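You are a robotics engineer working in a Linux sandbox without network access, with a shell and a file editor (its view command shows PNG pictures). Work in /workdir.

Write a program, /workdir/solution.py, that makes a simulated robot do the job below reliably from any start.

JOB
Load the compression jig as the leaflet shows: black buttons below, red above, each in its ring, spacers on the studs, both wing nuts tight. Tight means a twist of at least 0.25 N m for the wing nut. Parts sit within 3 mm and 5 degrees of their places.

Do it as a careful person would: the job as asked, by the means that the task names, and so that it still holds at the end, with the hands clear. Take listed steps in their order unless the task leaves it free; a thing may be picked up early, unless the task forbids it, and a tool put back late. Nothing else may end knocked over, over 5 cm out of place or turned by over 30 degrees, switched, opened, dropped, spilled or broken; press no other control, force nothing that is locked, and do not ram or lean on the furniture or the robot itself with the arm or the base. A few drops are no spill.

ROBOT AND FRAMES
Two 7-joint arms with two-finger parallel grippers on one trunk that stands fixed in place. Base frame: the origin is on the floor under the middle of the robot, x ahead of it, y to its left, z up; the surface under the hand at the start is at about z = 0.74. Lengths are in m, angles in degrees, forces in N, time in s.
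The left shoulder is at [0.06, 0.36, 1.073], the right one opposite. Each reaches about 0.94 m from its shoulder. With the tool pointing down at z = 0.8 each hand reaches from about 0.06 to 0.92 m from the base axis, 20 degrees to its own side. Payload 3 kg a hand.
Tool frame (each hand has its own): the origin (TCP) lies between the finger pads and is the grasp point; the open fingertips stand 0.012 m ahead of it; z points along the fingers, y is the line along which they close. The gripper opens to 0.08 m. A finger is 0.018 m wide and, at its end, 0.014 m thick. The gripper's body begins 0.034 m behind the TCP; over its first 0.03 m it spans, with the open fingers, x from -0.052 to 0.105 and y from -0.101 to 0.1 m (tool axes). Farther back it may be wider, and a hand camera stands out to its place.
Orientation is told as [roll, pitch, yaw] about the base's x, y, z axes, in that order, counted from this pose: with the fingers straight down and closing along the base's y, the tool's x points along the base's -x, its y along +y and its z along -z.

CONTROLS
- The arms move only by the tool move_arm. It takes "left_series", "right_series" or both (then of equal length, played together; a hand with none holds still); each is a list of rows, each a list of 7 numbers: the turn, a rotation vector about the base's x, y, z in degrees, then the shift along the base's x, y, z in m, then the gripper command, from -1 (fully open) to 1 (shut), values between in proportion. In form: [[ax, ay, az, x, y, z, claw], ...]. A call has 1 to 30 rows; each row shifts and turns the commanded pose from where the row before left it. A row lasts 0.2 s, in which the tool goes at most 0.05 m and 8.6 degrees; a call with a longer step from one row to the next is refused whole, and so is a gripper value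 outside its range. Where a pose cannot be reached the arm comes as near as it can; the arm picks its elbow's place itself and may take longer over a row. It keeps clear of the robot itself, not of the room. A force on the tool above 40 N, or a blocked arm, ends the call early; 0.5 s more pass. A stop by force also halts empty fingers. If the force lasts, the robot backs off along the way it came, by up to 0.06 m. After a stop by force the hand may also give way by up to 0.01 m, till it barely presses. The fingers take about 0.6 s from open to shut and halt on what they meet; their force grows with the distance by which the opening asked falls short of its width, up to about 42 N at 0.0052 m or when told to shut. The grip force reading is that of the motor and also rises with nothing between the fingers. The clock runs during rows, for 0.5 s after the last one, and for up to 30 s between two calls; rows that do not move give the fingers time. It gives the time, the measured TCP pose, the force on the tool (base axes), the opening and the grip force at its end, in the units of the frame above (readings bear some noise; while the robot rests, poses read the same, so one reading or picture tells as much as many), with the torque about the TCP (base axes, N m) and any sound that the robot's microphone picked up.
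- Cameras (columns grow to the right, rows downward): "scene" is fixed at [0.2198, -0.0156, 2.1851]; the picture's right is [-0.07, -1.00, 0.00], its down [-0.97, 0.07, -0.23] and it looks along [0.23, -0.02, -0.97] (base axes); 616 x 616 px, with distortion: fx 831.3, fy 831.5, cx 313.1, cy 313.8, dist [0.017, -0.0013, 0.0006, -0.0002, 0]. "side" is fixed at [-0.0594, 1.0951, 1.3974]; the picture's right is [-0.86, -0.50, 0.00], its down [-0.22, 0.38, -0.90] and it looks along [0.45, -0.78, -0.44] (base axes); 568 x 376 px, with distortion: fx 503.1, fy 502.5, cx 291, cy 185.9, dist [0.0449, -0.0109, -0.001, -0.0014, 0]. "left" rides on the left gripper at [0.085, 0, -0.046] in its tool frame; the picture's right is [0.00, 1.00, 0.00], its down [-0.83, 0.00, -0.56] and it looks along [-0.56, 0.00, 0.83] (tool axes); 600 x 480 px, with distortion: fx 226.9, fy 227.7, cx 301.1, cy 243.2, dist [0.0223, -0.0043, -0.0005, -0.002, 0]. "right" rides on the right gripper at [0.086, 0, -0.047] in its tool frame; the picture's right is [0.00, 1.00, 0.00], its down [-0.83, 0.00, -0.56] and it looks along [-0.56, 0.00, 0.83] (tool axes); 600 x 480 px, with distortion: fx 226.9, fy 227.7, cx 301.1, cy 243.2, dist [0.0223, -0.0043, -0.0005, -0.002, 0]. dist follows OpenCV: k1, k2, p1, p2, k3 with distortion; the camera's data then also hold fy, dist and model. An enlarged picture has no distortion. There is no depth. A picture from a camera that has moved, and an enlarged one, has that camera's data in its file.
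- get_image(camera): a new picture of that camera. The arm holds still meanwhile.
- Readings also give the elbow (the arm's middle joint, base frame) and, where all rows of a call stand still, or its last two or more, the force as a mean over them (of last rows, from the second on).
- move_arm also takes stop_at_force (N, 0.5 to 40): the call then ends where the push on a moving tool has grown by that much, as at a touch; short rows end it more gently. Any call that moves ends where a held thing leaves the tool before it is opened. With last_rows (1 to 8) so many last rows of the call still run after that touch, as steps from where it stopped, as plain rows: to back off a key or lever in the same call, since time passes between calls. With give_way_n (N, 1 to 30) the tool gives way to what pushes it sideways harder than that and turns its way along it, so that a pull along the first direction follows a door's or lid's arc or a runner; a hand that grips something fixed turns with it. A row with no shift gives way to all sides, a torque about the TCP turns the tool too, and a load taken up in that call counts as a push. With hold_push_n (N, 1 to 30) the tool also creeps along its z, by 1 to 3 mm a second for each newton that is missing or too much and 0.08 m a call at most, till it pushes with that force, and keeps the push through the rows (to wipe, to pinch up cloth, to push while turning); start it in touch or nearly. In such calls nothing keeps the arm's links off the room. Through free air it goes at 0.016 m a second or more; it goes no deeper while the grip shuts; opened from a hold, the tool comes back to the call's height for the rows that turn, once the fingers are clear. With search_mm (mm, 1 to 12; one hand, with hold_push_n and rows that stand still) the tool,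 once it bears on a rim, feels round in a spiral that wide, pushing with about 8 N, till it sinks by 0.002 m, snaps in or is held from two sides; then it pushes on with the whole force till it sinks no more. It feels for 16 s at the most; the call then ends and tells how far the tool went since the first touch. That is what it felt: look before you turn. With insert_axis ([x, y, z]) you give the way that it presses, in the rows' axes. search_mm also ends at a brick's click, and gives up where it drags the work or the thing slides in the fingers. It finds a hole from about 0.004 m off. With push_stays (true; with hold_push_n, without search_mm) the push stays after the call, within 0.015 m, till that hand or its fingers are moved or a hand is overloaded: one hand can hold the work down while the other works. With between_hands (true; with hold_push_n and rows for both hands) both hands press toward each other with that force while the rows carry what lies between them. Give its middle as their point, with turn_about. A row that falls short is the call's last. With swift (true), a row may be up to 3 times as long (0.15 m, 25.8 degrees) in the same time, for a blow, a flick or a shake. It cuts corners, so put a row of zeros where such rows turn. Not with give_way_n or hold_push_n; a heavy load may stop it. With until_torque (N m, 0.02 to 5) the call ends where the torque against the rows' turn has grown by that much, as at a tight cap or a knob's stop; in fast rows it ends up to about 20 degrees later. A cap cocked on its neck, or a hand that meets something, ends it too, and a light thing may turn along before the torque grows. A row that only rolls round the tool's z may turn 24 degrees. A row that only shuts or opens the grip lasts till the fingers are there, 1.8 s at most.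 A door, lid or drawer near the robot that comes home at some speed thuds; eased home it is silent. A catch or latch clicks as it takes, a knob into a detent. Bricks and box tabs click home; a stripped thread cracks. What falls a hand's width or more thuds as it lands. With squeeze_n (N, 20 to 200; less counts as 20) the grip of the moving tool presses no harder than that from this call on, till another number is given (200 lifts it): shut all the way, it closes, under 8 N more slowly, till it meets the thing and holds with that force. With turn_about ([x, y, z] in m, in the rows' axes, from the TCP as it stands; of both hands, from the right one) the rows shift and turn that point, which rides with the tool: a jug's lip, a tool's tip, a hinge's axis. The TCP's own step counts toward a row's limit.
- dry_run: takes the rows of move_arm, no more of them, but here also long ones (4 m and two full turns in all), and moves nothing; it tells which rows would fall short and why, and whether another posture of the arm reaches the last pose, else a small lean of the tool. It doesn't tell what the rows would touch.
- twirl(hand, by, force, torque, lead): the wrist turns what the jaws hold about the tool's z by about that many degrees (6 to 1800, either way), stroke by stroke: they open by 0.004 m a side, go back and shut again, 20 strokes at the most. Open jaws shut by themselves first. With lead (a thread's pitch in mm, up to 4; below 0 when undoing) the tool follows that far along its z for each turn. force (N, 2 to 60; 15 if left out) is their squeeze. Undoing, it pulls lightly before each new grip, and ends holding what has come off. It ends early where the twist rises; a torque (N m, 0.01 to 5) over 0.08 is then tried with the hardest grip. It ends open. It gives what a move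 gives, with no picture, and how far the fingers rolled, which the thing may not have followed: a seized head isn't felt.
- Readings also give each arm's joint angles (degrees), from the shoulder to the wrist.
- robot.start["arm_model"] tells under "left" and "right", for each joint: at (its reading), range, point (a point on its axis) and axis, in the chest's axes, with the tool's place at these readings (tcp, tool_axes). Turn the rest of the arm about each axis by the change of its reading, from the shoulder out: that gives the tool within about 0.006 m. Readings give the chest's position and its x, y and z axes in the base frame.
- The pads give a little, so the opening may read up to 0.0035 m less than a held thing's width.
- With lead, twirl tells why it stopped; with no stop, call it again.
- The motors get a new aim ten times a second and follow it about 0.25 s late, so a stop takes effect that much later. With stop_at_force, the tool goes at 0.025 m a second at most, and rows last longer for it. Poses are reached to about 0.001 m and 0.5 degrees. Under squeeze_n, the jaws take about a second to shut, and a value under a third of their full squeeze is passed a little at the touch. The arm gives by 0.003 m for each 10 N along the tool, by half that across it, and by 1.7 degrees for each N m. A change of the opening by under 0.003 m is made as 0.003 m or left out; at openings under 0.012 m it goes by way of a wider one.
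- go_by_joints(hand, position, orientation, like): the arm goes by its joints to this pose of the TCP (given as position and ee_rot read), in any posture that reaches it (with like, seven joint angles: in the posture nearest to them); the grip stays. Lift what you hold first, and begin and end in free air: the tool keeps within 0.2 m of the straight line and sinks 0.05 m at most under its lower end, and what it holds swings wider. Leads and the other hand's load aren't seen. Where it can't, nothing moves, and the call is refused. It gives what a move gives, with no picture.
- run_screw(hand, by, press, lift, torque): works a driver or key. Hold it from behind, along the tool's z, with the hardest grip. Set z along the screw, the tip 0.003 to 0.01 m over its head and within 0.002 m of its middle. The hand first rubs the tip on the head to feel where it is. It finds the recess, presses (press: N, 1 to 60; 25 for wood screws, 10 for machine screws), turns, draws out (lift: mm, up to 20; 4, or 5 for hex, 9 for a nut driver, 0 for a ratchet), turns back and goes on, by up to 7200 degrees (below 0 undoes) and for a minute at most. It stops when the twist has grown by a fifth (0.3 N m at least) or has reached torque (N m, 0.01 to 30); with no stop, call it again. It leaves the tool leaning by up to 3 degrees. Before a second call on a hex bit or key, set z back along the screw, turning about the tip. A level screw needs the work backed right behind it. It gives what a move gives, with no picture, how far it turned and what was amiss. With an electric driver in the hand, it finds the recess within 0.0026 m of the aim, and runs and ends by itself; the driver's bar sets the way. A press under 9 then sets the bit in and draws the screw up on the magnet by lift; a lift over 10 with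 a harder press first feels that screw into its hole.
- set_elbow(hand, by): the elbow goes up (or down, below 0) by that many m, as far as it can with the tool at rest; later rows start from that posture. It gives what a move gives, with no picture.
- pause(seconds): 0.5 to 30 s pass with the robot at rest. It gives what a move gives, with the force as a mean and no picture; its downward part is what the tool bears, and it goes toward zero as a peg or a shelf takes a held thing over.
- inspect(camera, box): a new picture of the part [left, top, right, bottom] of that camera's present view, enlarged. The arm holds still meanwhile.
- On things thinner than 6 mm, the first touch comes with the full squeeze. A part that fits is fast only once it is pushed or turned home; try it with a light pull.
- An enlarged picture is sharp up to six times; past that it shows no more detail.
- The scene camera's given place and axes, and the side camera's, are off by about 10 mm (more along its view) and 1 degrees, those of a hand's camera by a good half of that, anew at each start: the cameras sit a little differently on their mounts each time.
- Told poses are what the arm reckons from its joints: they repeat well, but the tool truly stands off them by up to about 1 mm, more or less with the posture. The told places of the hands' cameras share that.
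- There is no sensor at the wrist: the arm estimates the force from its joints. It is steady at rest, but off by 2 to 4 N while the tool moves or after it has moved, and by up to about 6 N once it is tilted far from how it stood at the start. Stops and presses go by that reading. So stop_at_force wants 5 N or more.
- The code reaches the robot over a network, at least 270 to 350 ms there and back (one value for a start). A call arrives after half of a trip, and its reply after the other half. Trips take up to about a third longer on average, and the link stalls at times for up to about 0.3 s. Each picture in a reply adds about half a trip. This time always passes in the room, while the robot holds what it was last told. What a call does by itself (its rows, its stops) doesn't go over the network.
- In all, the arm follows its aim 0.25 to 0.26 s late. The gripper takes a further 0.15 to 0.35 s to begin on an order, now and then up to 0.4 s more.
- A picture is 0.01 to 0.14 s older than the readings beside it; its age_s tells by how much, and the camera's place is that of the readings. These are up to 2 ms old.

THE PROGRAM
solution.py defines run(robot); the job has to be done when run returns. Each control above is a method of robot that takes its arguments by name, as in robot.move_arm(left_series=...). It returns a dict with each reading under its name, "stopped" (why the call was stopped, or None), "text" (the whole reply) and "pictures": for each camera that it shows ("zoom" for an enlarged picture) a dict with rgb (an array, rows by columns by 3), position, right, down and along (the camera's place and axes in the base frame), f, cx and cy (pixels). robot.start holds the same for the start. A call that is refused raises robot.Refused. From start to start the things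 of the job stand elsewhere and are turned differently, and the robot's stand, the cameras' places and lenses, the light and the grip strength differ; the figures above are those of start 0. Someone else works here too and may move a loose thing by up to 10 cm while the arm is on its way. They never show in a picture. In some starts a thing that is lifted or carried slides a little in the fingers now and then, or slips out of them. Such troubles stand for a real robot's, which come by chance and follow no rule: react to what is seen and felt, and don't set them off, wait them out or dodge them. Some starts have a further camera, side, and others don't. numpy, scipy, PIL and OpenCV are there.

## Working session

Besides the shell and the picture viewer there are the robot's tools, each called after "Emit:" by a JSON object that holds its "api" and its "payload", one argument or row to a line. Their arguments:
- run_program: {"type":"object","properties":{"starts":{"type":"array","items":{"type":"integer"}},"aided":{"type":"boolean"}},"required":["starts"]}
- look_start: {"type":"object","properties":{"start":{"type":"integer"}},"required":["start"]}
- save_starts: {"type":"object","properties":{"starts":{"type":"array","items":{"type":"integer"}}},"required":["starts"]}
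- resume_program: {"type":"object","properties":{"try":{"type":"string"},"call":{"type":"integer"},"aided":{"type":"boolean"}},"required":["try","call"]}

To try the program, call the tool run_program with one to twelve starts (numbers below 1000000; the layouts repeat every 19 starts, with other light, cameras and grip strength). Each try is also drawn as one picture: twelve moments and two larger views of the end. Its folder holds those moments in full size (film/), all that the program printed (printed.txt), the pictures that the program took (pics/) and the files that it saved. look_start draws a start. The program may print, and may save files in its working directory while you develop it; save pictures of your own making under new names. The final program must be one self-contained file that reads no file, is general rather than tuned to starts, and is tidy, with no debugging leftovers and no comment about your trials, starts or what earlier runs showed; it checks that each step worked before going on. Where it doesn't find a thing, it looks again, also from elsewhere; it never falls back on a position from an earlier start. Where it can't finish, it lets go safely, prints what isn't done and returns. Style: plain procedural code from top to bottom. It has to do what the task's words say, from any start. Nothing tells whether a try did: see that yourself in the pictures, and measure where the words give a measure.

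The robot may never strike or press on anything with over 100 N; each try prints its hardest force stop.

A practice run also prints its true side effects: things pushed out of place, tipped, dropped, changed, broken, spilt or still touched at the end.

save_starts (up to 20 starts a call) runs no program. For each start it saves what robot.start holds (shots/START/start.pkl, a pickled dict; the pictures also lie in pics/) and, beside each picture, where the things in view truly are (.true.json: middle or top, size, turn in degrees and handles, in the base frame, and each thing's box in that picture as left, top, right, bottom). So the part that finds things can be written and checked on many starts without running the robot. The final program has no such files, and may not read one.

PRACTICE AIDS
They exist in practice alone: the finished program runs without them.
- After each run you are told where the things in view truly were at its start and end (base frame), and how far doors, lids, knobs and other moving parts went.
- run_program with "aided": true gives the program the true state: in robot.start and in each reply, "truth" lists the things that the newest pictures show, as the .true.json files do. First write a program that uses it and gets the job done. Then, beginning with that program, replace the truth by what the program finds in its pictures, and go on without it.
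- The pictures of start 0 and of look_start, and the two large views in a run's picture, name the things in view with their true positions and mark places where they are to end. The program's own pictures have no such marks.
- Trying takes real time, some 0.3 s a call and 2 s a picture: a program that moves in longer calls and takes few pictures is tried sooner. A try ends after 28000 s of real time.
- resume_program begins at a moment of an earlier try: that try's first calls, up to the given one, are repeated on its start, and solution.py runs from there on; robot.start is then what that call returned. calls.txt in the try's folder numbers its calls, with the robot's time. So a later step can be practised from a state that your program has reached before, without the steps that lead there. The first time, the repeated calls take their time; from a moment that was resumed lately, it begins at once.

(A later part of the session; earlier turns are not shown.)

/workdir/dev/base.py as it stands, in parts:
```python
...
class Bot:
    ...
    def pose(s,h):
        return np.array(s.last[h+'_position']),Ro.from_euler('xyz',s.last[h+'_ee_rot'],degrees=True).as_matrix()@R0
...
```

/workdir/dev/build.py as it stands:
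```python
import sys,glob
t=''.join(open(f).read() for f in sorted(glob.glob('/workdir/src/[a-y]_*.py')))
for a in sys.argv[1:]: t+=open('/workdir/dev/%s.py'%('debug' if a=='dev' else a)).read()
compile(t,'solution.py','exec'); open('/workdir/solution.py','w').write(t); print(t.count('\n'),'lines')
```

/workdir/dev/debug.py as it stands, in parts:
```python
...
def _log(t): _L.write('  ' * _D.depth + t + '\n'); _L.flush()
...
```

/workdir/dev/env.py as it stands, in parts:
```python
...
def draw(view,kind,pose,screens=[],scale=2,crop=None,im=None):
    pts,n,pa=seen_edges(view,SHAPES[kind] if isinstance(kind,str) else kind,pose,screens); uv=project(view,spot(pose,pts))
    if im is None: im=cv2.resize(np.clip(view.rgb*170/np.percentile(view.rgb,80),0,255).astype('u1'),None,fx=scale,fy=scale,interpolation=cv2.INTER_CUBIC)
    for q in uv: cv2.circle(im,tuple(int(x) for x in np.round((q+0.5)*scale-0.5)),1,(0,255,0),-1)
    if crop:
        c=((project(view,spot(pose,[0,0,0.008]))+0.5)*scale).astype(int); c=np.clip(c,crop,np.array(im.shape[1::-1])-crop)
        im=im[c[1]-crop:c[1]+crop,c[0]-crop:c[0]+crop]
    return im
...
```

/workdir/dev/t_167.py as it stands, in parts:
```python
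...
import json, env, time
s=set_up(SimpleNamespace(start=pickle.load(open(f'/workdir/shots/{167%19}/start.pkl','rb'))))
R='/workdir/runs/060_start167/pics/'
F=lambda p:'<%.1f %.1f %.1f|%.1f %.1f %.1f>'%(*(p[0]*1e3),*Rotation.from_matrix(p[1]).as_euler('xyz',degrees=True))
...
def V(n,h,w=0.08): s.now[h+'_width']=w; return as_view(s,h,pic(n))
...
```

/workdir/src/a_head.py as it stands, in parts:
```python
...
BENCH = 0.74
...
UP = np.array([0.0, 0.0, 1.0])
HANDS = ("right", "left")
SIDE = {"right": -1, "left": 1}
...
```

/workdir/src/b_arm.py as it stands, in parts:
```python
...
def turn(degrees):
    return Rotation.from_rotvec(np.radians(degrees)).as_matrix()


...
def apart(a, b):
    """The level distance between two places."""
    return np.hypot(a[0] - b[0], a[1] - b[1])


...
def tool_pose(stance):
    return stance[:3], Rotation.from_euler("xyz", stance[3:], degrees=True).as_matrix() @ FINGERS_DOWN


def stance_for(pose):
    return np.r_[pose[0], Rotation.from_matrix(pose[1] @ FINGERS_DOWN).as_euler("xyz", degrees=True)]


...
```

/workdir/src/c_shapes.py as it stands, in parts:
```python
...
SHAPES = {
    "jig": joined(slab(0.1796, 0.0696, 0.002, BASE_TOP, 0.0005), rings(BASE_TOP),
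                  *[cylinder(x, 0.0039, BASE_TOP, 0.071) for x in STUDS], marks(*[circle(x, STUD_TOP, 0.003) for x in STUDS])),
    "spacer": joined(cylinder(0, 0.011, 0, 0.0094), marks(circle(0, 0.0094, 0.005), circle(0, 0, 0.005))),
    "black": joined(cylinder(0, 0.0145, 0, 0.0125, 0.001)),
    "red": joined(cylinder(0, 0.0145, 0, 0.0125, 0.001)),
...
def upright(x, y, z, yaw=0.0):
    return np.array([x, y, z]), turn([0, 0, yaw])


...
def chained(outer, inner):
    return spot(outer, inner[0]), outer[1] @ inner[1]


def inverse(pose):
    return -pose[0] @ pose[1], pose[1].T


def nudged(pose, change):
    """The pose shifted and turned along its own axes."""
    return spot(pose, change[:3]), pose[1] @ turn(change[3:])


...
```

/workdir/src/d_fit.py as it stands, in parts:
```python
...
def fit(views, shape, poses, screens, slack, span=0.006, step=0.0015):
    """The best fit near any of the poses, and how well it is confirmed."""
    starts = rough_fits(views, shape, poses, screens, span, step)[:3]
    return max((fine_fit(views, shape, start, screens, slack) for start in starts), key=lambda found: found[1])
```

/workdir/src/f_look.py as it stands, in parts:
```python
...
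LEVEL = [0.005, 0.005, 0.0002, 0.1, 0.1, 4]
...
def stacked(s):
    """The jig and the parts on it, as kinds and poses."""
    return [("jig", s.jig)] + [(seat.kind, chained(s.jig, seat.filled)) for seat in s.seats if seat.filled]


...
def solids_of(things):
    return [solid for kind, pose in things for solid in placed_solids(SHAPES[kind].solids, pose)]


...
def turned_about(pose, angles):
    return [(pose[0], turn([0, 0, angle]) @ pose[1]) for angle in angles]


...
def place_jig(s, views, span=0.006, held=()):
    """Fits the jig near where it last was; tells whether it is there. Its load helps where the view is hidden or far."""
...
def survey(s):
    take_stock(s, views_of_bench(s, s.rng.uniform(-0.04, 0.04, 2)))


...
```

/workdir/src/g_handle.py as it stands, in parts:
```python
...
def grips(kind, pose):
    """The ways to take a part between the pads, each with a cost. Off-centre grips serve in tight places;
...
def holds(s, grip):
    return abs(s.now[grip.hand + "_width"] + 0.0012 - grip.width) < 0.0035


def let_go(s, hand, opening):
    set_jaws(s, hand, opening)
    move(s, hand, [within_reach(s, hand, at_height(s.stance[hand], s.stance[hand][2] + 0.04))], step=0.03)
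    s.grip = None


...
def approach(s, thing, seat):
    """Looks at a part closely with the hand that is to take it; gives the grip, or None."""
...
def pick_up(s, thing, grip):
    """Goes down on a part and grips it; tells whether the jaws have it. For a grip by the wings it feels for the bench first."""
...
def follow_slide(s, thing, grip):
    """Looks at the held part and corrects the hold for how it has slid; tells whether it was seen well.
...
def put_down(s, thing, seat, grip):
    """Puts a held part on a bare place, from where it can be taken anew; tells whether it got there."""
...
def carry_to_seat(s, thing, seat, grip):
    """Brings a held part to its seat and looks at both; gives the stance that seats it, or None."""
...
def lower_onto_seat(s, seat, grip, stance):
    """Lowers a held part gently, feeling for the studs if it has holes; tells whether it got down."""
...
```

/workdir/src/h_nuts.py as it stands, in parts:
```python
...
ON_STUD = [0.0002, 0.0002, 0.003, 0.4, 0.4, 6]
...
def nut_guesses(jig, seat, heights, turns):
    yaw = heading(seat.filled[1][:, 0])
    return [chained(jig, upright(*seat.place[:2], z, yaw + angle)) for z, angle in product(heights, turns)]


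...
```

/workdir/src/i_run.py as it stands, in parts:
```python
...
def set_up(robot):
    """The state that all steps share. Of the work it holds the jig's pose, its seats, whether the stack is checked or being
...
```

```bash
cd /workdir && python3 - <<'E'
import re,glob,numpy as np
rows=[];see=[]
for f in sorted(glob.glob('runs/0[3-5]*/log.txt')):
    L=open(f).read().split('\n')
    for i,l in enumerate(L):
        m=re.match(r'\s*follow_slide +(\w+)<',l)
        if m and i+3<len(L) and 'fit' in L[i+1] and 'fit' in L[i+2] and '-> follow_slide' in L[i+3]:
            q=[float(re.search(r'> ([\d.e-]+)\)',L[i+k]).group(1)) for k in (1,2)]
            t=re.search(r'TRUE (\[.*\]) tilt (\S+)',L[i+3])
            rows.append((m.group(1),q[0],q[1],t and t.group(1),t and float(t.group(2)),f[5:-8],re.search(r'hold (<.*?>)',L[i+3]).group(1)))
        if re.match(r'\s*-> see_nut True',l):
            mm=re.search(r'> ([\d.e-]+)\)',L[i-1])
            if mm and int(f[5:8])>=45: see.append(float(mm.group(1)))
for k in ('nut','spacer','black','red'):
    R=[r for r in rows if r[0]==k]; up=[r[1] for r in R if r[4] is not None and r[4]<5]
    print(k,len(R),'upright q pct 0,1,5,25,50',np.percentile(up,[0,1,5,25,50]).round(2))
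    for r in R:
        if (r[4] or 0)>=6 and (k=='nut' or r[4]<170) or (k=='nut' and r[1]<0.66): print('   ',r[1:])
print('see',len(see),np.percentile(see,[0,0.2,1,5,25,50]).round(2))
E
grep -n "def nudged" -A 6 src/*.py; grep -n "^def fit" -B 32 -A 32 src/d_fit.py
```

```text
nut 212 upright q pct 0,1,5,25,50 [0.55 0.62 0.79 0.85 0.88]
    (0.553, 0.593, '[-0.5 -0.   3.9]', 0.0, '037_start52', '<-0.0 -0.4 14.3|-180.0 -0.0 -179.8>')
    (0.565, 0.583, '[ 0.1 -0.   4. ]', 0.0, '053_start101', '<0.0 0.2 14.1|180.0 0.0 178.6>')
    (0.635, 0.563, '[ 0.1 -0.9  3.1]', 0.0, '053_start110', '<-0.2 -0.7 13.7|180.0 0.0 -19.9>')
    (0.618, 0.54, '[-0.7  0.1  3.2]', 0.0, '056_start112', '<-0.0 0.0 13.5|-180.0 -0.0 178.9>')
spacer 408 upright q pct 0,1,5,25,50 [0.49 0.62 0.67 0.74 0.77]
    (0.475, 0.821, '[-2.   0.2  9. ]', 7.0, '045_start117', '<-0.2 -0.7 12.1|180.0 -9.8 -180.0>')
black 326 upright q pct 0,1,5,25,50 [0.37 0.5  0.56 0.64 0.69]
    (0.628, 0.701, '[ 0.1 -0.8 -0.1]', 141.0, '031_start2', '<0.0 -0.3 11.9|180.0 0.0 -180.0>')
red 317 upright q pct 0,1,5,25,50 [0.4  0.51 0.55 0.66 0.71]
see 5193 [0.45 0.46 0.47 0.52 0.68 0.8 ]
src/c_shapes.py:99:def nudged(pose, change):
src/c_shapes.py-100-    """The pose shifted and turned along its own axes."""
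src/c_shapes.py-101-    return spot(pose, change[:3]), pose[1] @ turn(change[3:])
src/c_shapes.py-102-
src/c_shapes.py-103-
src/c_shapes.py-104-def lean(pose):
src/c_shapes.py-105-    return np.degrees(np.arccos(np.clip(pose[1][2, 2], -1, 1)))
144-    """For a thing's seen edge points: their place, normal, pixel, offset to the picture's edge and trust in it."""
145-    points, normals, painted = seen_edges(view, shape, pose, screens)
146-    pixels = project(view, spot(pose, points))
147-    if not len(points):
148-        return points, normals, painted, pixels, np.zeros(0), np.zeros(0)
149-    offset, contrast = nearest_edges(view, pixels, normals, painted, reach, 0.0012 / pixel_size(view, pose[0]))
150-    return points, normals, painted, pixels, offset, np.clip(contrast / 0.012 - 0.5, 0, 1)
151-
152-
153-def fine_fit(views, shape, start, screens, slack):
154-    """Moves a pose onto the pictures' edges; slack is how far it may be off along and about its own axes.
155-    Gives the pose and the share of the shape's edges that the pictures confirm."""
156-    change, slack = np.zeros(6), np.asarray(slack)
157-    for reach in (6, 4, 3, 2, 2):
158-        pose, columns = nudged(start, change), []
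159-        for view in views:
160-            points, normals, painted, pixels, offset, trust = edge_misses(view, shape, pose, screens, reach)
161-            slopes = [((project(view, spot(nudged(start, change + d), points)) - pixels) * normals).sum(1) * 1e3
162-                      for d in np.diag(slack * 1e-3)]
163-            scale = np.full(len(points), max(0.6, 0.00025 / pixel_size(view, pose[0])))
164-            columns.append(np.array([painted, offset, trust, scale, *slopes]))
165-        painted, offset, trust, scale, *slopes = np.hstack(columns)
166-        slopes, move_by = np.array(slopes).T, np.zeros(6)
167-        for spread in (reach / 2, reach / 3, 0, 0):
168-            weight = trust * (1 + 2 * painted) / (1 + ((offset - slopes @ move_by) / np.maximum(spread, scale)) ** 2)
169-            weighted = slopes.T * weight / (4 * scale) ** 2
170-            move_by = np.linalg.solve(weighted @ slopes + np.eye(6), weighted @ offset - change / slack)
171-        change += move_by * slack
172-    agreed = trust * (np.abs(offset - slopes @ move_by) < 1.7 * scale)
173-    return nudged(start, change), agreed.sum() / (len(agreed) + 5)
174-
175-
176:def fit(views, shape, poses, screens, slack, span=0.006, step=0.0015):
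177-    """The best fit near any of the poses, and how well it is confirmed."""
178-    starts = rough_fits(views, shape, poses, screens, span, step)[:3]
179-    return max((fine_fit(views, shape, start, screens, slack) for start in starts), key=lambda found: found[1])
```

```bash
cd /workdir && cat > dev/t_167c.py <<'E'
from t_167 import *
s.mount_error={'left':np.array([0.0019,0.0026,0.0138,0.5415,0.0107,0.007]),'right':np.array([0.0007,-0.0002,-0.0053,-0.007,0.2075,0.0245])}
for n,h in ((314,'left'),(483,'right')):
    v=V(f'{n}_zoom',h,0.0165); tool=chained(v.told,inverse(s.told_mount[h]))
    g=[g for g in grips('nut',upright(0.6,0,BENCH,0))][0]
    for piv in (0,0.004,0.008):
      for sx in (0.0001,0.002):
        t0=time.time()
        gs=[chained(chained(tool,(np.array([0,0,piv+z]),turn([0,t,0]))),(g.hold[0]-piv*UP,g.hold[1])) for z in np.arange(-0.002,0.0085,0.001) for t in (-30,-24,-18,-12,-6,6,12,18,24,30)]
        p,q=fit([v],SHAPES['nut'],gs,[],[sx,0.001,0.003,0.2,3,3],0,0.001); print(n,piv,sx,F(chained(inverse(tool),p)),'%.2f'%q,'%.1fs'%(time.time()-t0))
        if n==314 and piv==0 and sx>0.001: cv2.imwrite('/tmp/a.png',draw(v,'nut',p,[],4,330)[...,::-1])
E
cd dev; python3 t_167c.py; cd ..; python3 - <<'E'
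import re,glob,numpy as np
o=[]
for f in sorted(glob.glob('runs/0[45]*/log.txt')):
    L=open(f).read().split('\n')
    for i,l in enumerate(L):
        if re.match(r'\s*lower_onto_seat +seat\(nut',l):
            j=i+1; z=[]
            while j<len(L) and '-> lower_onto' not in L[j]:
                m=re.search(r'stop_at_force=8.*off \S+ \S+ (\S+)\|.* at \[\S+ \S+ (\S+)\|',L[j])
                if m: z.append((-float(m.group(1))-0.5,float(m.group(2))))
                j+=1
            if z: o.append((z[-1],len(z),f[5:-8]))
a=np.array([x[0] for x in o]); print(len(a),np.percentile(a,[0,5,25,50,75,95,99,100],axis=0).round(1).T); print([x for x in o if x[1]>1 or x[0][0]>7.5])
E
```

```text
314 0 0.0001 <7.2 0.1 13.4|179.7 -30.6 -179.4> 0.52 0.2s
314 0 0.002 <7.3 0.1 13.3|179.7 -30.6 -179.4> 0.50 0.1s
314 0.004 0.0001 <5.1 -0.1 11.8|-179.5 -30.3 179.1> 0.55 0.1s
314 0.004 0.002 <5.1 -0.1 11.7|-179.5 -30.2 179.1> 0.53 0.1s
314 0.008 0.0001 <2.5 0.0 17.7|-179.9 -24.2 179.7> 0.49 0.1s
314 0.008 0.002 <2.7 -0.2 16.3|-179.7 -30.0 179.4> 0.54 0.1s
483 0 0.0001 <1.5 0.1 13.1|180.0 -4.2 -180.0> 0.84 0.1s
483 0 0.002 <2.0 0.1 12.8|180.0 -4.2 -180.0> 0.85 0.1s
483 0.004 0.0001 <1.1 0.1 13.4|180.0 -4.1 -180.0> 0.83 0.1s
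483 0.004 0.002 <1.8 0.1 12.9|180.0 -4.1 -180.0> 0.85 0.1s
483 0.008 0.0001 <0.7 0.1 13.7|180.0 -4.5 -179.9> 0.84 0.1s
483 0.008 0.002 <1.4 0.1 13.2|180.0 -4.3 -179.9> 0.85 0.1s
169 [[  5.4   5.9   6.5   6.9   7.4   9.3  11.6  11.7]
 [818.  819.  819.5 819.8 820.2 820.7 820.8 820.9]]
[((5.9, 819.7), 2, '045_start111'), ((8.0, 820.5), 1, '045_start111'), ((5.8, 819.0), 2, '045_start114'), ((6.9, 820.3), 2, '045_start114'), ((7.9, 820.4), 1, '048_start123'), ((7.699999999999999, 820.2), 1, '048_start125'), ((7.4, 819.9), 2, '048_start129'), ((7.800000000000001, 820.8), 1, '048_start131'), ((7.9, 820.5), 1, '048_start132'), ((6.8, 819.3), 2, '048_start133'), ((7.1, 819.6), 2, '048_start133'), ((7.699999999999999, 820.2), 1, '049_start118'), ((7.699999999999999, 820.4), 1, '049_start132'), ((7.699999999999999, 820.4), 1, '049_start139'), ((7.9, 820.8), 1, '050_start23'), ((7.6, 820.3), 1, '050_start25'), ((6.6, 820.3), 2, '050_start3'), ((7.800000000000001, 820.5), 1, '050_start39'), ((7.800000000000001, 820.8), 1, '051_start0'), ((8.3, 820.8), 1, '051_start10'), ((9.8, 819.3), 1, '051_start11'), ((9.9, 819.3), 1, '051_start11'), ((11.5, 819.5), 1, '051_start18'), ((11.6, 819.8), 1, '051_start18'), ((9.6, 820.1), 1, '051_start3'), ((8.9, 819.5), 1, '051_start3'), ((6.3, 820.1), 2, '051_start4'), ((10.3, 819.0), 1, '051_start5'), ((11.2, 820.4), 1, '051_start5'), ((11.6, 819.6), 1, '051_start6'), ((11.7, 820.0), 1, '051_start6'), ((6.4, 819.5), 2, '053_start101'), ((7.6, 820.6), 1, '053_start101'), ((7.800000000000001, 820.7), 1, '053_start103'), ((6.9, 820.1), 2, '053_start104'), ((7.699999999999999, 820.8), 1, '053_start104'), ((7.800000000000001, 820.3), 1, '053_start112'), ((7.9, 820.7), 1, '053_start115'), ((5.8, 819.3), 2, '053_start120'), ((7.800000000000001, 820.3), 1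, '056_start103'), ((8.0, 820.5), 1, '056_start103'), ((6.3, 820.0), 2, '056_start107'), ((7.6, 820.1), 1, '056_start110'), ((7.6, 820.3), 2, '056_start110'), ((8.1, 820.6), 1, '056_start112'), ((6.6, 819.3), 2, '059_start158')]
```

View /tmp/a.png

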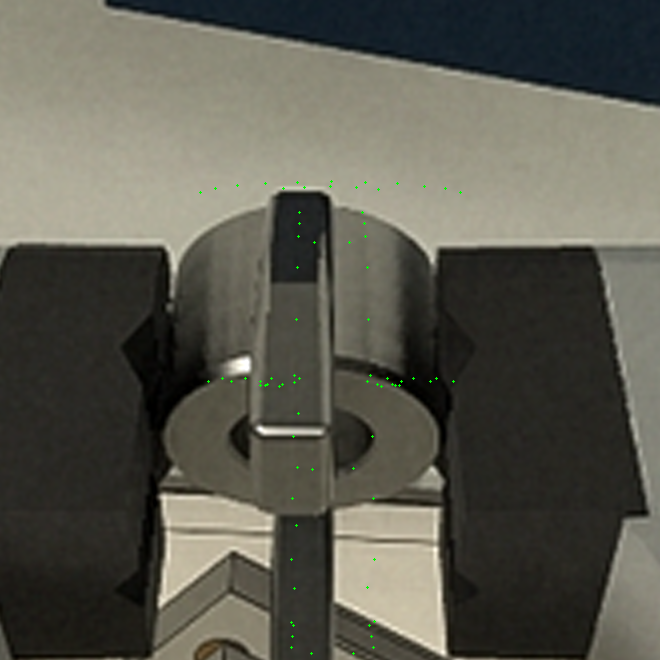

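Emit:
{"api": "save_starts", "payload": {
  "starts": [167]
}}

```text
shots/167: start.pkl, pics/000_scene.true.json, pics/000_right.true.json, pics/000_left.true.json, pics/000_side.true.json
```

```bash
cd /workdir/dev && sed -i "s#shots/{167%19}/#shots/167/#" t_167.py && python3 t_167b.py && python3 - <<'E'
import json
for n in ('000_left','021_zoom','314_zoom'): print(n, open(f'/workdir/runs/060_start167/pics/{n}.json').read().replace('\n','').replace(' ','')[:420])
print(open('/workdir/shots/167/pics/000_left.json').read().replace('\n','').replace(' ','')[:420])
E
grep -h "> calibrate" ../runs/05[0-9]*/log.txt | sed 's/.*mount //' | tr -d '[]' | tr '|' ' ' | python3 -c "
import sys,numpy as np
a=np.array([[float(x) for x in l.split()] for l in sys.stdin]); print(len(a),a.std(0).round(2),np.abs(a).max(0))"
```

```text
('right', 'left')
left jig True [0.0019 0.0026 0.0138 0.5415 0.0107 0.007 ]
right jig True [ 0.0007 -0.0002 -0.0053 -0.007   0.2075  0.0245]
314 [ 0.7197 -0.065   0.855   0.0999 -0.1768 14.854 ]
 nominal <0.0 0.0 14.0|180.0 0.0 180.0>
   fit <0.0 1.0 12.3|180.0 0.0 -179.9> 0.82
   fit <0.0 1.0 12.1|180.0 -5.4 -179.8> 0.79
 follow True <0.0 1.0 12.3|180.0 0.0 -179.9>
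  x -0.006   fit <-6.0 1.0 15.0|180.0 0.6 -179.6> 0.85
  x -0.004   fit <-3.6 1.0 14.1|-180.0 0.4 -179.9> 0.91
  x -0.002   fit <-1.8 1.0 19.3|180.0 -29.9 -180.0> 0.74
  x 0   fit <0.1 1.1 18.2|179.9 -29.7 -179.8> 0.75
  x 0.002   fit <2.3 1.1 16.7|179.8 -30.1 -179.7> 0.76
  x 0.004   fit <3.9 1.0 16.9|179.9 -30.3 -179.8> 0.73
  x 0.006   fit <6.0 0.9 15.0|-179.7 -29.5 179.4> 0.71
483 [  0.7189  -0.0651   0.8552  -0.0147  -0.1727 164.9542]
 nominal <0.0 0.0 14.0|180.0 0.0 180.0>
   fit <-0.0 -0.4 13.9|180.0 -0.0 -179.8> 0.91
   fit <-0.1 -0.4 14.0|-180.0 -3.6 180.0> 0.81
 follow True <-0.0 -0.4 13.9|180.0 -0.0 -179.8>
  x -0.006   fit <-6.0 -0.5 17.3|-180.0 4.9 -179.6> 0.79
  x -0.004   fit <-3.7 -0.3 16.1|180.0 1.0 179.7> 0.82
  x -0.002   fit <-1.8 -0.4 15.0|180.0 0.7 180.0> 0.89
  x 0   fit <-0.2 -0.4 14.0|180.0 0.3 -179.9> 0.92
  x 0.002   fit <2.0 -0.4 12.8|180.0 -0.9 -179.8> 0.86
  x 0.004   fit <3.9 -0.4 11.5|-180.0 -5.4 179.9> 0.81
  x 0.006   fit <5.8 -0.4 12.4|-180.0 -11.6 179.8> 0.69
000_left {"position":[0.5248,0.2722,1.0479],"right":[-0.0025,1.0,-0.0006],"down":[0.8277,0.0024,0.561],"along":[0.561,0.0009,-0.8277],"f":226.9,"cx":301.1,"cy":243.2,"fy":227.7,"dist":[0.0223,-0.0043,-0.0005,-0.002,0],"model":"radial","age_s":0.023}
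021_zoom {"position":[0.8172,0.0081,0.923],"right":[-0.2038,-0.979,0.0006],"down":[-0.8095,0.1688,0.5623],"along":[-0.5506,0.1141,-0.8269],"f":434.0,"cx":229.0,"cy":283.5,"age_s":0.039}
314_zoom {"position":[0.6373,-0.086,0.9027],"right":[-0.2571,0.9664,0.0029],"down":[0.7987,0.2108,0.5636],"along":[0.5441,0.1472,-0.8261],"f":311.3,"cx":311.5,"cy":160.4,"age_s":0.045}
{"position":[0.5248,0.2722,1.0479],"right":[-0.0025,1.0,-0.0006],"down":[0.8277,0.0024,0.561],"along":[0.561,0.0009,-0.8277],"f":226.9,"cx":301.1,"cy":243.2,"fy":227.7,"dist":[0.0223,-0.0043,-0.0005,-0.002,0],"model":"radial","age_s":0.023}
117 [3.53 3.44 7.38 0.34 0.32 0.25] [ 9.1  8.9 18.2  0.8  0.9  0.6]
```

```bash
cd /workdir/dev && cat > t_167d.py <<'E'
from t_167 import *
s.mount_error={'left':np.array([0.0019,0.0026,0.0138,0.5415,0.0107,0.007]),'right':np.array([0.0007,-0.0002,-0.0053,-0.007,0.2075,0.0245])}
v=V('308_zoom','left'); print('tool',stance_for(chained(v.told,inverse(s.told_mount['left']))).round(4))
print(F((r:=fit([v],SHAPES['nut'],turned_about(upright(0.571,-0.055,BENCH),range(0,180,12)),[],LEVEL,0.015))[0]),r[1])
for n in (306,315,322,331,333):
    v=V(f'{n}_zoom','left',0.032); s.jig=upright(0.718,0,BENCH,-90); print(n,place_jig(s,[v]),F(s.jig))
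    if n>320:
        scr=solids_of([p for p in stacked(s) if p[0] in('jig','top')]); seat=s.seats[12]; seat.filled=upright(-0.0665,0,0.065)
        p,q=fit([v],SHAPES['nut'],nut_guesses(s.jig,seat,0.065+np.array([0,-0.002,0.002]),range(0,180,10)),scr,ON_STUD,0,0.001); print('  see',F(chained(inverse(s.jig),p)),'%.2f'%q)
        g=[nudged(p,[0,0,0,a,b,0]) for p in nut_guesses(s.jig,seat,[0.065,0.068,0.071,0.073],range(0,180,10)) for a,b in product((-20,-10,0,10,20),repeat=2)]
        p,q=fit([v],SHAPES['nut'],g,scr,[0.003,0.003,0.003,8,8,8],0.003,0.001); print('  free',F(chained(inverse(s.jig),p)),'%.2f'%q); seat.filled=None
E
python3 t_167d.py; ls -t /workdir/dev | head -40 | tr '\n' ' '; grep -l "def run(robot)" /workdir/dev/*.py; sed -n 255,281p /workdir/runs/060_start167/calls.txt | tr '\n' ';'; cd ..; python3 - <<'E'
import re,glob,numpy as np
o=[]
for f in sorted(glob.glob('runs/0[45]*/log.txt')):
    L=open(f).read().split('\n')
    for i,l in enumerate(L):
        if re.match(r'\s*run_nut_down',l):
            for j in range(i,min(i+40,len(L))):
                if '-> see_nut True' in L[j]:
                    m=re.search(r'<\S+ \S+ (\S+)\|.*> ([\d.]+)\)',L[j-1]); o.append((float(m.group(1)),float(m.group(2)))); break
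print(len(o),np.percentile(o,[0,1,5,50,95,99,100],axis=0).T.round(2))
E
```

```text
tool [ 0.5763 -0.0478  0.8546 -0.1702 -0.2321 -0.038 ]
<572.4 -52.6 740.0|0.0 0.0 62.6> 0.9045434739753491
306 True <719.1 1.9 740.0|0.0 0.0 -89.9>
315 True <719.5 1.3 740.0|0.0 0.0 -90.0>
322 True <718.5 2.4 740.0|0.0 0.0 -90.0>
  see <-66.5 0.0 63.1|0.0 0.0 31.0> 0.30
  free <-68.6 -3.6 64.9|-4.1 19.7 27.1> 0.41
331 True <719.3 -6.2 740.0|0.0 0.0 -90.0>
  see <-66.5 0.0 65.0|0.0 0.0 0.0> 0.00
  free <-63.4 -0.1 65.0|20.6 -19.7 146.3> 0.07
333 True <719.6 1.7 740.0|0.0 0.0 -89.8>
  see <-66.5 -0.0 67.0|0.0 -0.0 148.8> 0.57
  free <-67.7 2.0 68.1|-19.0 -9.8 150.9> 0.74
t_167d.py t_167.py t_167c.py t_167b.py final_060.py t_158c.py o_158b.png t_158b.py t_158.py o_158.png final_057.py t_n2.py o_n1.png t_n1.py exp12.py exp14.py exp13.py side9.py debug.py side8.py side7.py side6.py side5.py side4.py side3.py side2.py side1.py mem.py exp11.py v.png t10.py cyc8.py cyc7.py cyc9.py exp10.py exp9.py turns.py cyc6.py exp8.py m.png /workdir/dev/debug.py
/workdir/dev/e1.py
/workdir/dev/e2.py
/workdir/dev/e3.py
/workdir/dev/e4.py
/workdir/dev/e5.py
/workdir/dev/e6.py
/workdir/dev/e7.py
/workdir/dev/exp1.py
/workdir/dev/exp14.py
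/workdir/dev/exp2.py
/workdir/dev/exp3.py
/workdir/dev/exp7.py
/workdir/dev/final_038.py
/workdir/dev/final_057.py
/workdir/dev/final_060.py
/workdir/dev/measure.py
/workdir/dev/rest.py
/workdir/dev/s1.py
/workdir/dev/x1.py
255 512.0 s move_arm;256 514.1 s move_arm;257 517.7 s move_arm;258 518.0 s inspect;259 518.8 s inspect;260 520.9 s move_arm;261 523.3 s move_arm;262 524.9 s move_arm;263 526.4 s move_arm;264 530.0 s move_arm;265 530.4 s inspect;266 532.6 s move_arm;267 533.0 s inspect;268 538.1 s move_arm;269 540.1 s move_arm;270 541.8 s move_arm;271 546.8 s move_arm;272 547.2 s inspect;273 547.9 s inspect;274 549.8 s move_arm;275 551.6 s move_arm;276 558.5 s move_arm;277 560.5 s move_arm;278 562.0 s move_arm;279 563.8 s move_arm;280 564.1 s inspect;281 568.7 s move_arm;157 [[8.0290e+02 8.0356e+02 8.0380e+02 8.0500e+02 8.0660e+02 8.0690e+02
  8.0790e+02]
 [4.6000e-01 4.7000e-01 5.0000e-01 7.3000e-01 9.0000e-01 9.3000e-01
  9.4000e-01]]
```

```bash
cd /workdir/dev && cat exp14.py; echo ------; cat rest.py | head -40
```

```text
def run(robot):
    s = SimpleNamespace(robot=robot, now=robot.start, stance={}, opening={'right': 0.0}, shoulder={h: np.array([0.06, 0.36 * SIDE[h], 1.073]) for h in HANDS})
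    s.stance = {h: reading(s, h) for h in HANDS}; hand = 'right'; st = s.stance[hand]
    print(st.round(3), s.now['right_joint angles'])
    print(move(s, hand, [at_height(st, TRAVEL_Z), np.r_[st[:2], TRAVEL_Z + 0.04, 0, 0, st[5]]]), s.stance[hand].round(3), s.now['right_joint angles'])
    unwind_wrist(s, hand); print(s.stance[hand].round(3), s.now['right_joint angles'], s.now['stopped'], s.now['text'][:200])
    print(travel(s, hand, np.r_[0.5, 0, 0.9, 0, 0, 20]), s.now['right_joint angles'])
------
def run(robot):
    for k in range(5):
        T = {}
        for cam in ('left', 'right'):
            for t in robot.get_image(camera=cam).get('truth') or []:
                T[tuple(t['centre'])] = t
        print(k * 60, [(round(t['centre'][0] * 1e3), round(t['centre'][1] * 1e3), t['yaw']) for t in T.values() if t['name'].startswith('rub') and t['centre'][2] > 0.775])
        robot.pause(seconds=30); robot.pause(seconds=30)
```

```bash
cd /workdir && cat > dev/exp15.py <<'E'

def _run(robot):
    start = dict(robot.start)
    start["pictures"] = {h: robot.get_image(camera=h)["pictures"][h] for h in HANDS}
    start["arm_model"] = {h: {"point": [np.array([0.06, 0.36 * SIDE[h], 0])]} for h in HANDS}; start["chest position"] = [0, 0, 1.073]
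    s = set_up(SimpleNamespace(start=start)); s.robot = robot; s.hand = 'left'
    s.mount_error = {'left': np.array([0.0019, 0.0026, 0.0138, 0.5415, 0.0107, 0.007]), 'right': np.array([0.0007, -0.0002, -0.0053, -0.007, 0.2075, 0.0245])}
    s.jig = upright(0.7191, 0.0019, BENCH, -90)
    for x in s.seats[:-2]: x.filled = upright(*x.place)
    survey(s); seat = s.seats[12]
    for off in (0, 3.6, -3.6, 0, 3, -3, 0, 4.5, -4.5, 2.2):
        _log('TRIAL %s' % off)
        grip = None
        while grip is None:
            thing = min(s.loose, key=lambda t: apart(t.pose[0], np.array([0.55, 0, 0]))); thing.tries = 0
            grip = approach(s, thing, seat)
        grip.stance = grip.stance + np.r_[tool_pose(grip.stance)[1][:, 0] * off / 1e3, 0, 0, 0]
        if not pick_up(s, thing, grip): continue
        stance = carry_to_seat(s, thing, seat, grip)
        if stance is not None:
            lower_onto_seat(s, seat, grip, stance)
            _log('AFTER'); follow_slide(s, thing, grip)
        if not holds(s, grip) or not put_down(s, thing, seat, grip):
            s.dropped.add('nut'); let_go(s, grip.hand, 0.03); survey(s)
E
python3 dev/build.py dev exp15
```

```text
1805 lines
```

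Emit:
{"api": "resume_program", "payload": {
  "try": "060_start167",
  "call": 265,
  "aided": true
}}

```text
start 167: the program ran to its end; ended at 1044 s after 240 calls; force stops 1, the hardest at 40 N; side effects: none; picture: runs/062_start167/film.png
truly, at the start (base frame, m): compression jig middle [0.718, 0.0, 0.776], turned -90.0 degrees; spacer ring middle [0.635, -0.067, 0.745], turned 58.0 degrees; spacer ring middle [0.724, 0.388, 0.745], turned 139.0 degrees; rubber button middle [0.692, -0.214, 0.746], turned 111.0 degrees; rubber button middle [0.549, -0.282, 0.746], turned 29.0 degrees; rubber button middle [0.536, -0.362, 0.746], turned 81.0 degrees; middle plate middle [0.772, 0.23, 0.758], turned -66.0 degrees; spacer ring middle [0.639, 0.111, 0.745], turned -120.0 degrees; spacer ring middle [0.656, 0.259, 0.745], turned -95.0 degrees; rubber button middle [0.807, -0.075, 0.746], turned -49.0 degrees; rubber button middle [0.635, -0.182, 0.746], turned -54.0 degrees; rubber button middle [0.679, -0.385, 0.746], turned -133.0 degrees; top plate middle [0.846, 0.262, 0.758], turned -66.0 degrees; wing nut middle [0.571, -0.055, 0.75], turned -117.0 degrees; wing nut middle [0.818, -0.192, 0.75], turned -147.0 degrees; plate rest middle [0.809, 0.246, 0.747], turned -66.0 degrees
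truly, at the end (base frame, m): compression jig middle [0.714, 0.002, 0.776], turned -87.0 degrees; spacer ring middle [0.717, -0.064, 0.763], turned 123.0 degrees; spacer ring middle [0.71, 0.069, 0.783], turned 63.0 degrees; rubber button middle [0.714, 0.002, 0.764], turned 179.0 degrees; rubber button middle [0.716, -0.033, 0.764], turned 47.0 degrees; rubber button middle [0.712, 0.037, 0.764], turned 129.0 degrees; middle plate middle [0.714, 0.003, 0.774], turned -87.0 degrees; spacer ring middle [0.71, 0.069, 0.763], turned -99.0 degrees; spacer ring middle [0.717, -0.064, 0.783], turned -123.0 degrees; rubber button middle [0.714, 0.002, 0.785], turned -136.0 degrees; rubber button middle [0.716, -0.033, 0.785], turned -21.0 degrees; rubber button middle [0.711, 0.037, 0.785], turned -85.0 degrees; top plate middle [0.714, 0.003, 0.795], turned -87.0 degrees; wing nut middle [0.71, 0.069, 0.817], turned 28.0 degrees; wing nut middle [0.6, 0.079, 0.75], turned 50.0 degrees; plate rest middle [0.809, 0.246, 0.747], turned -66.0 degrees
```

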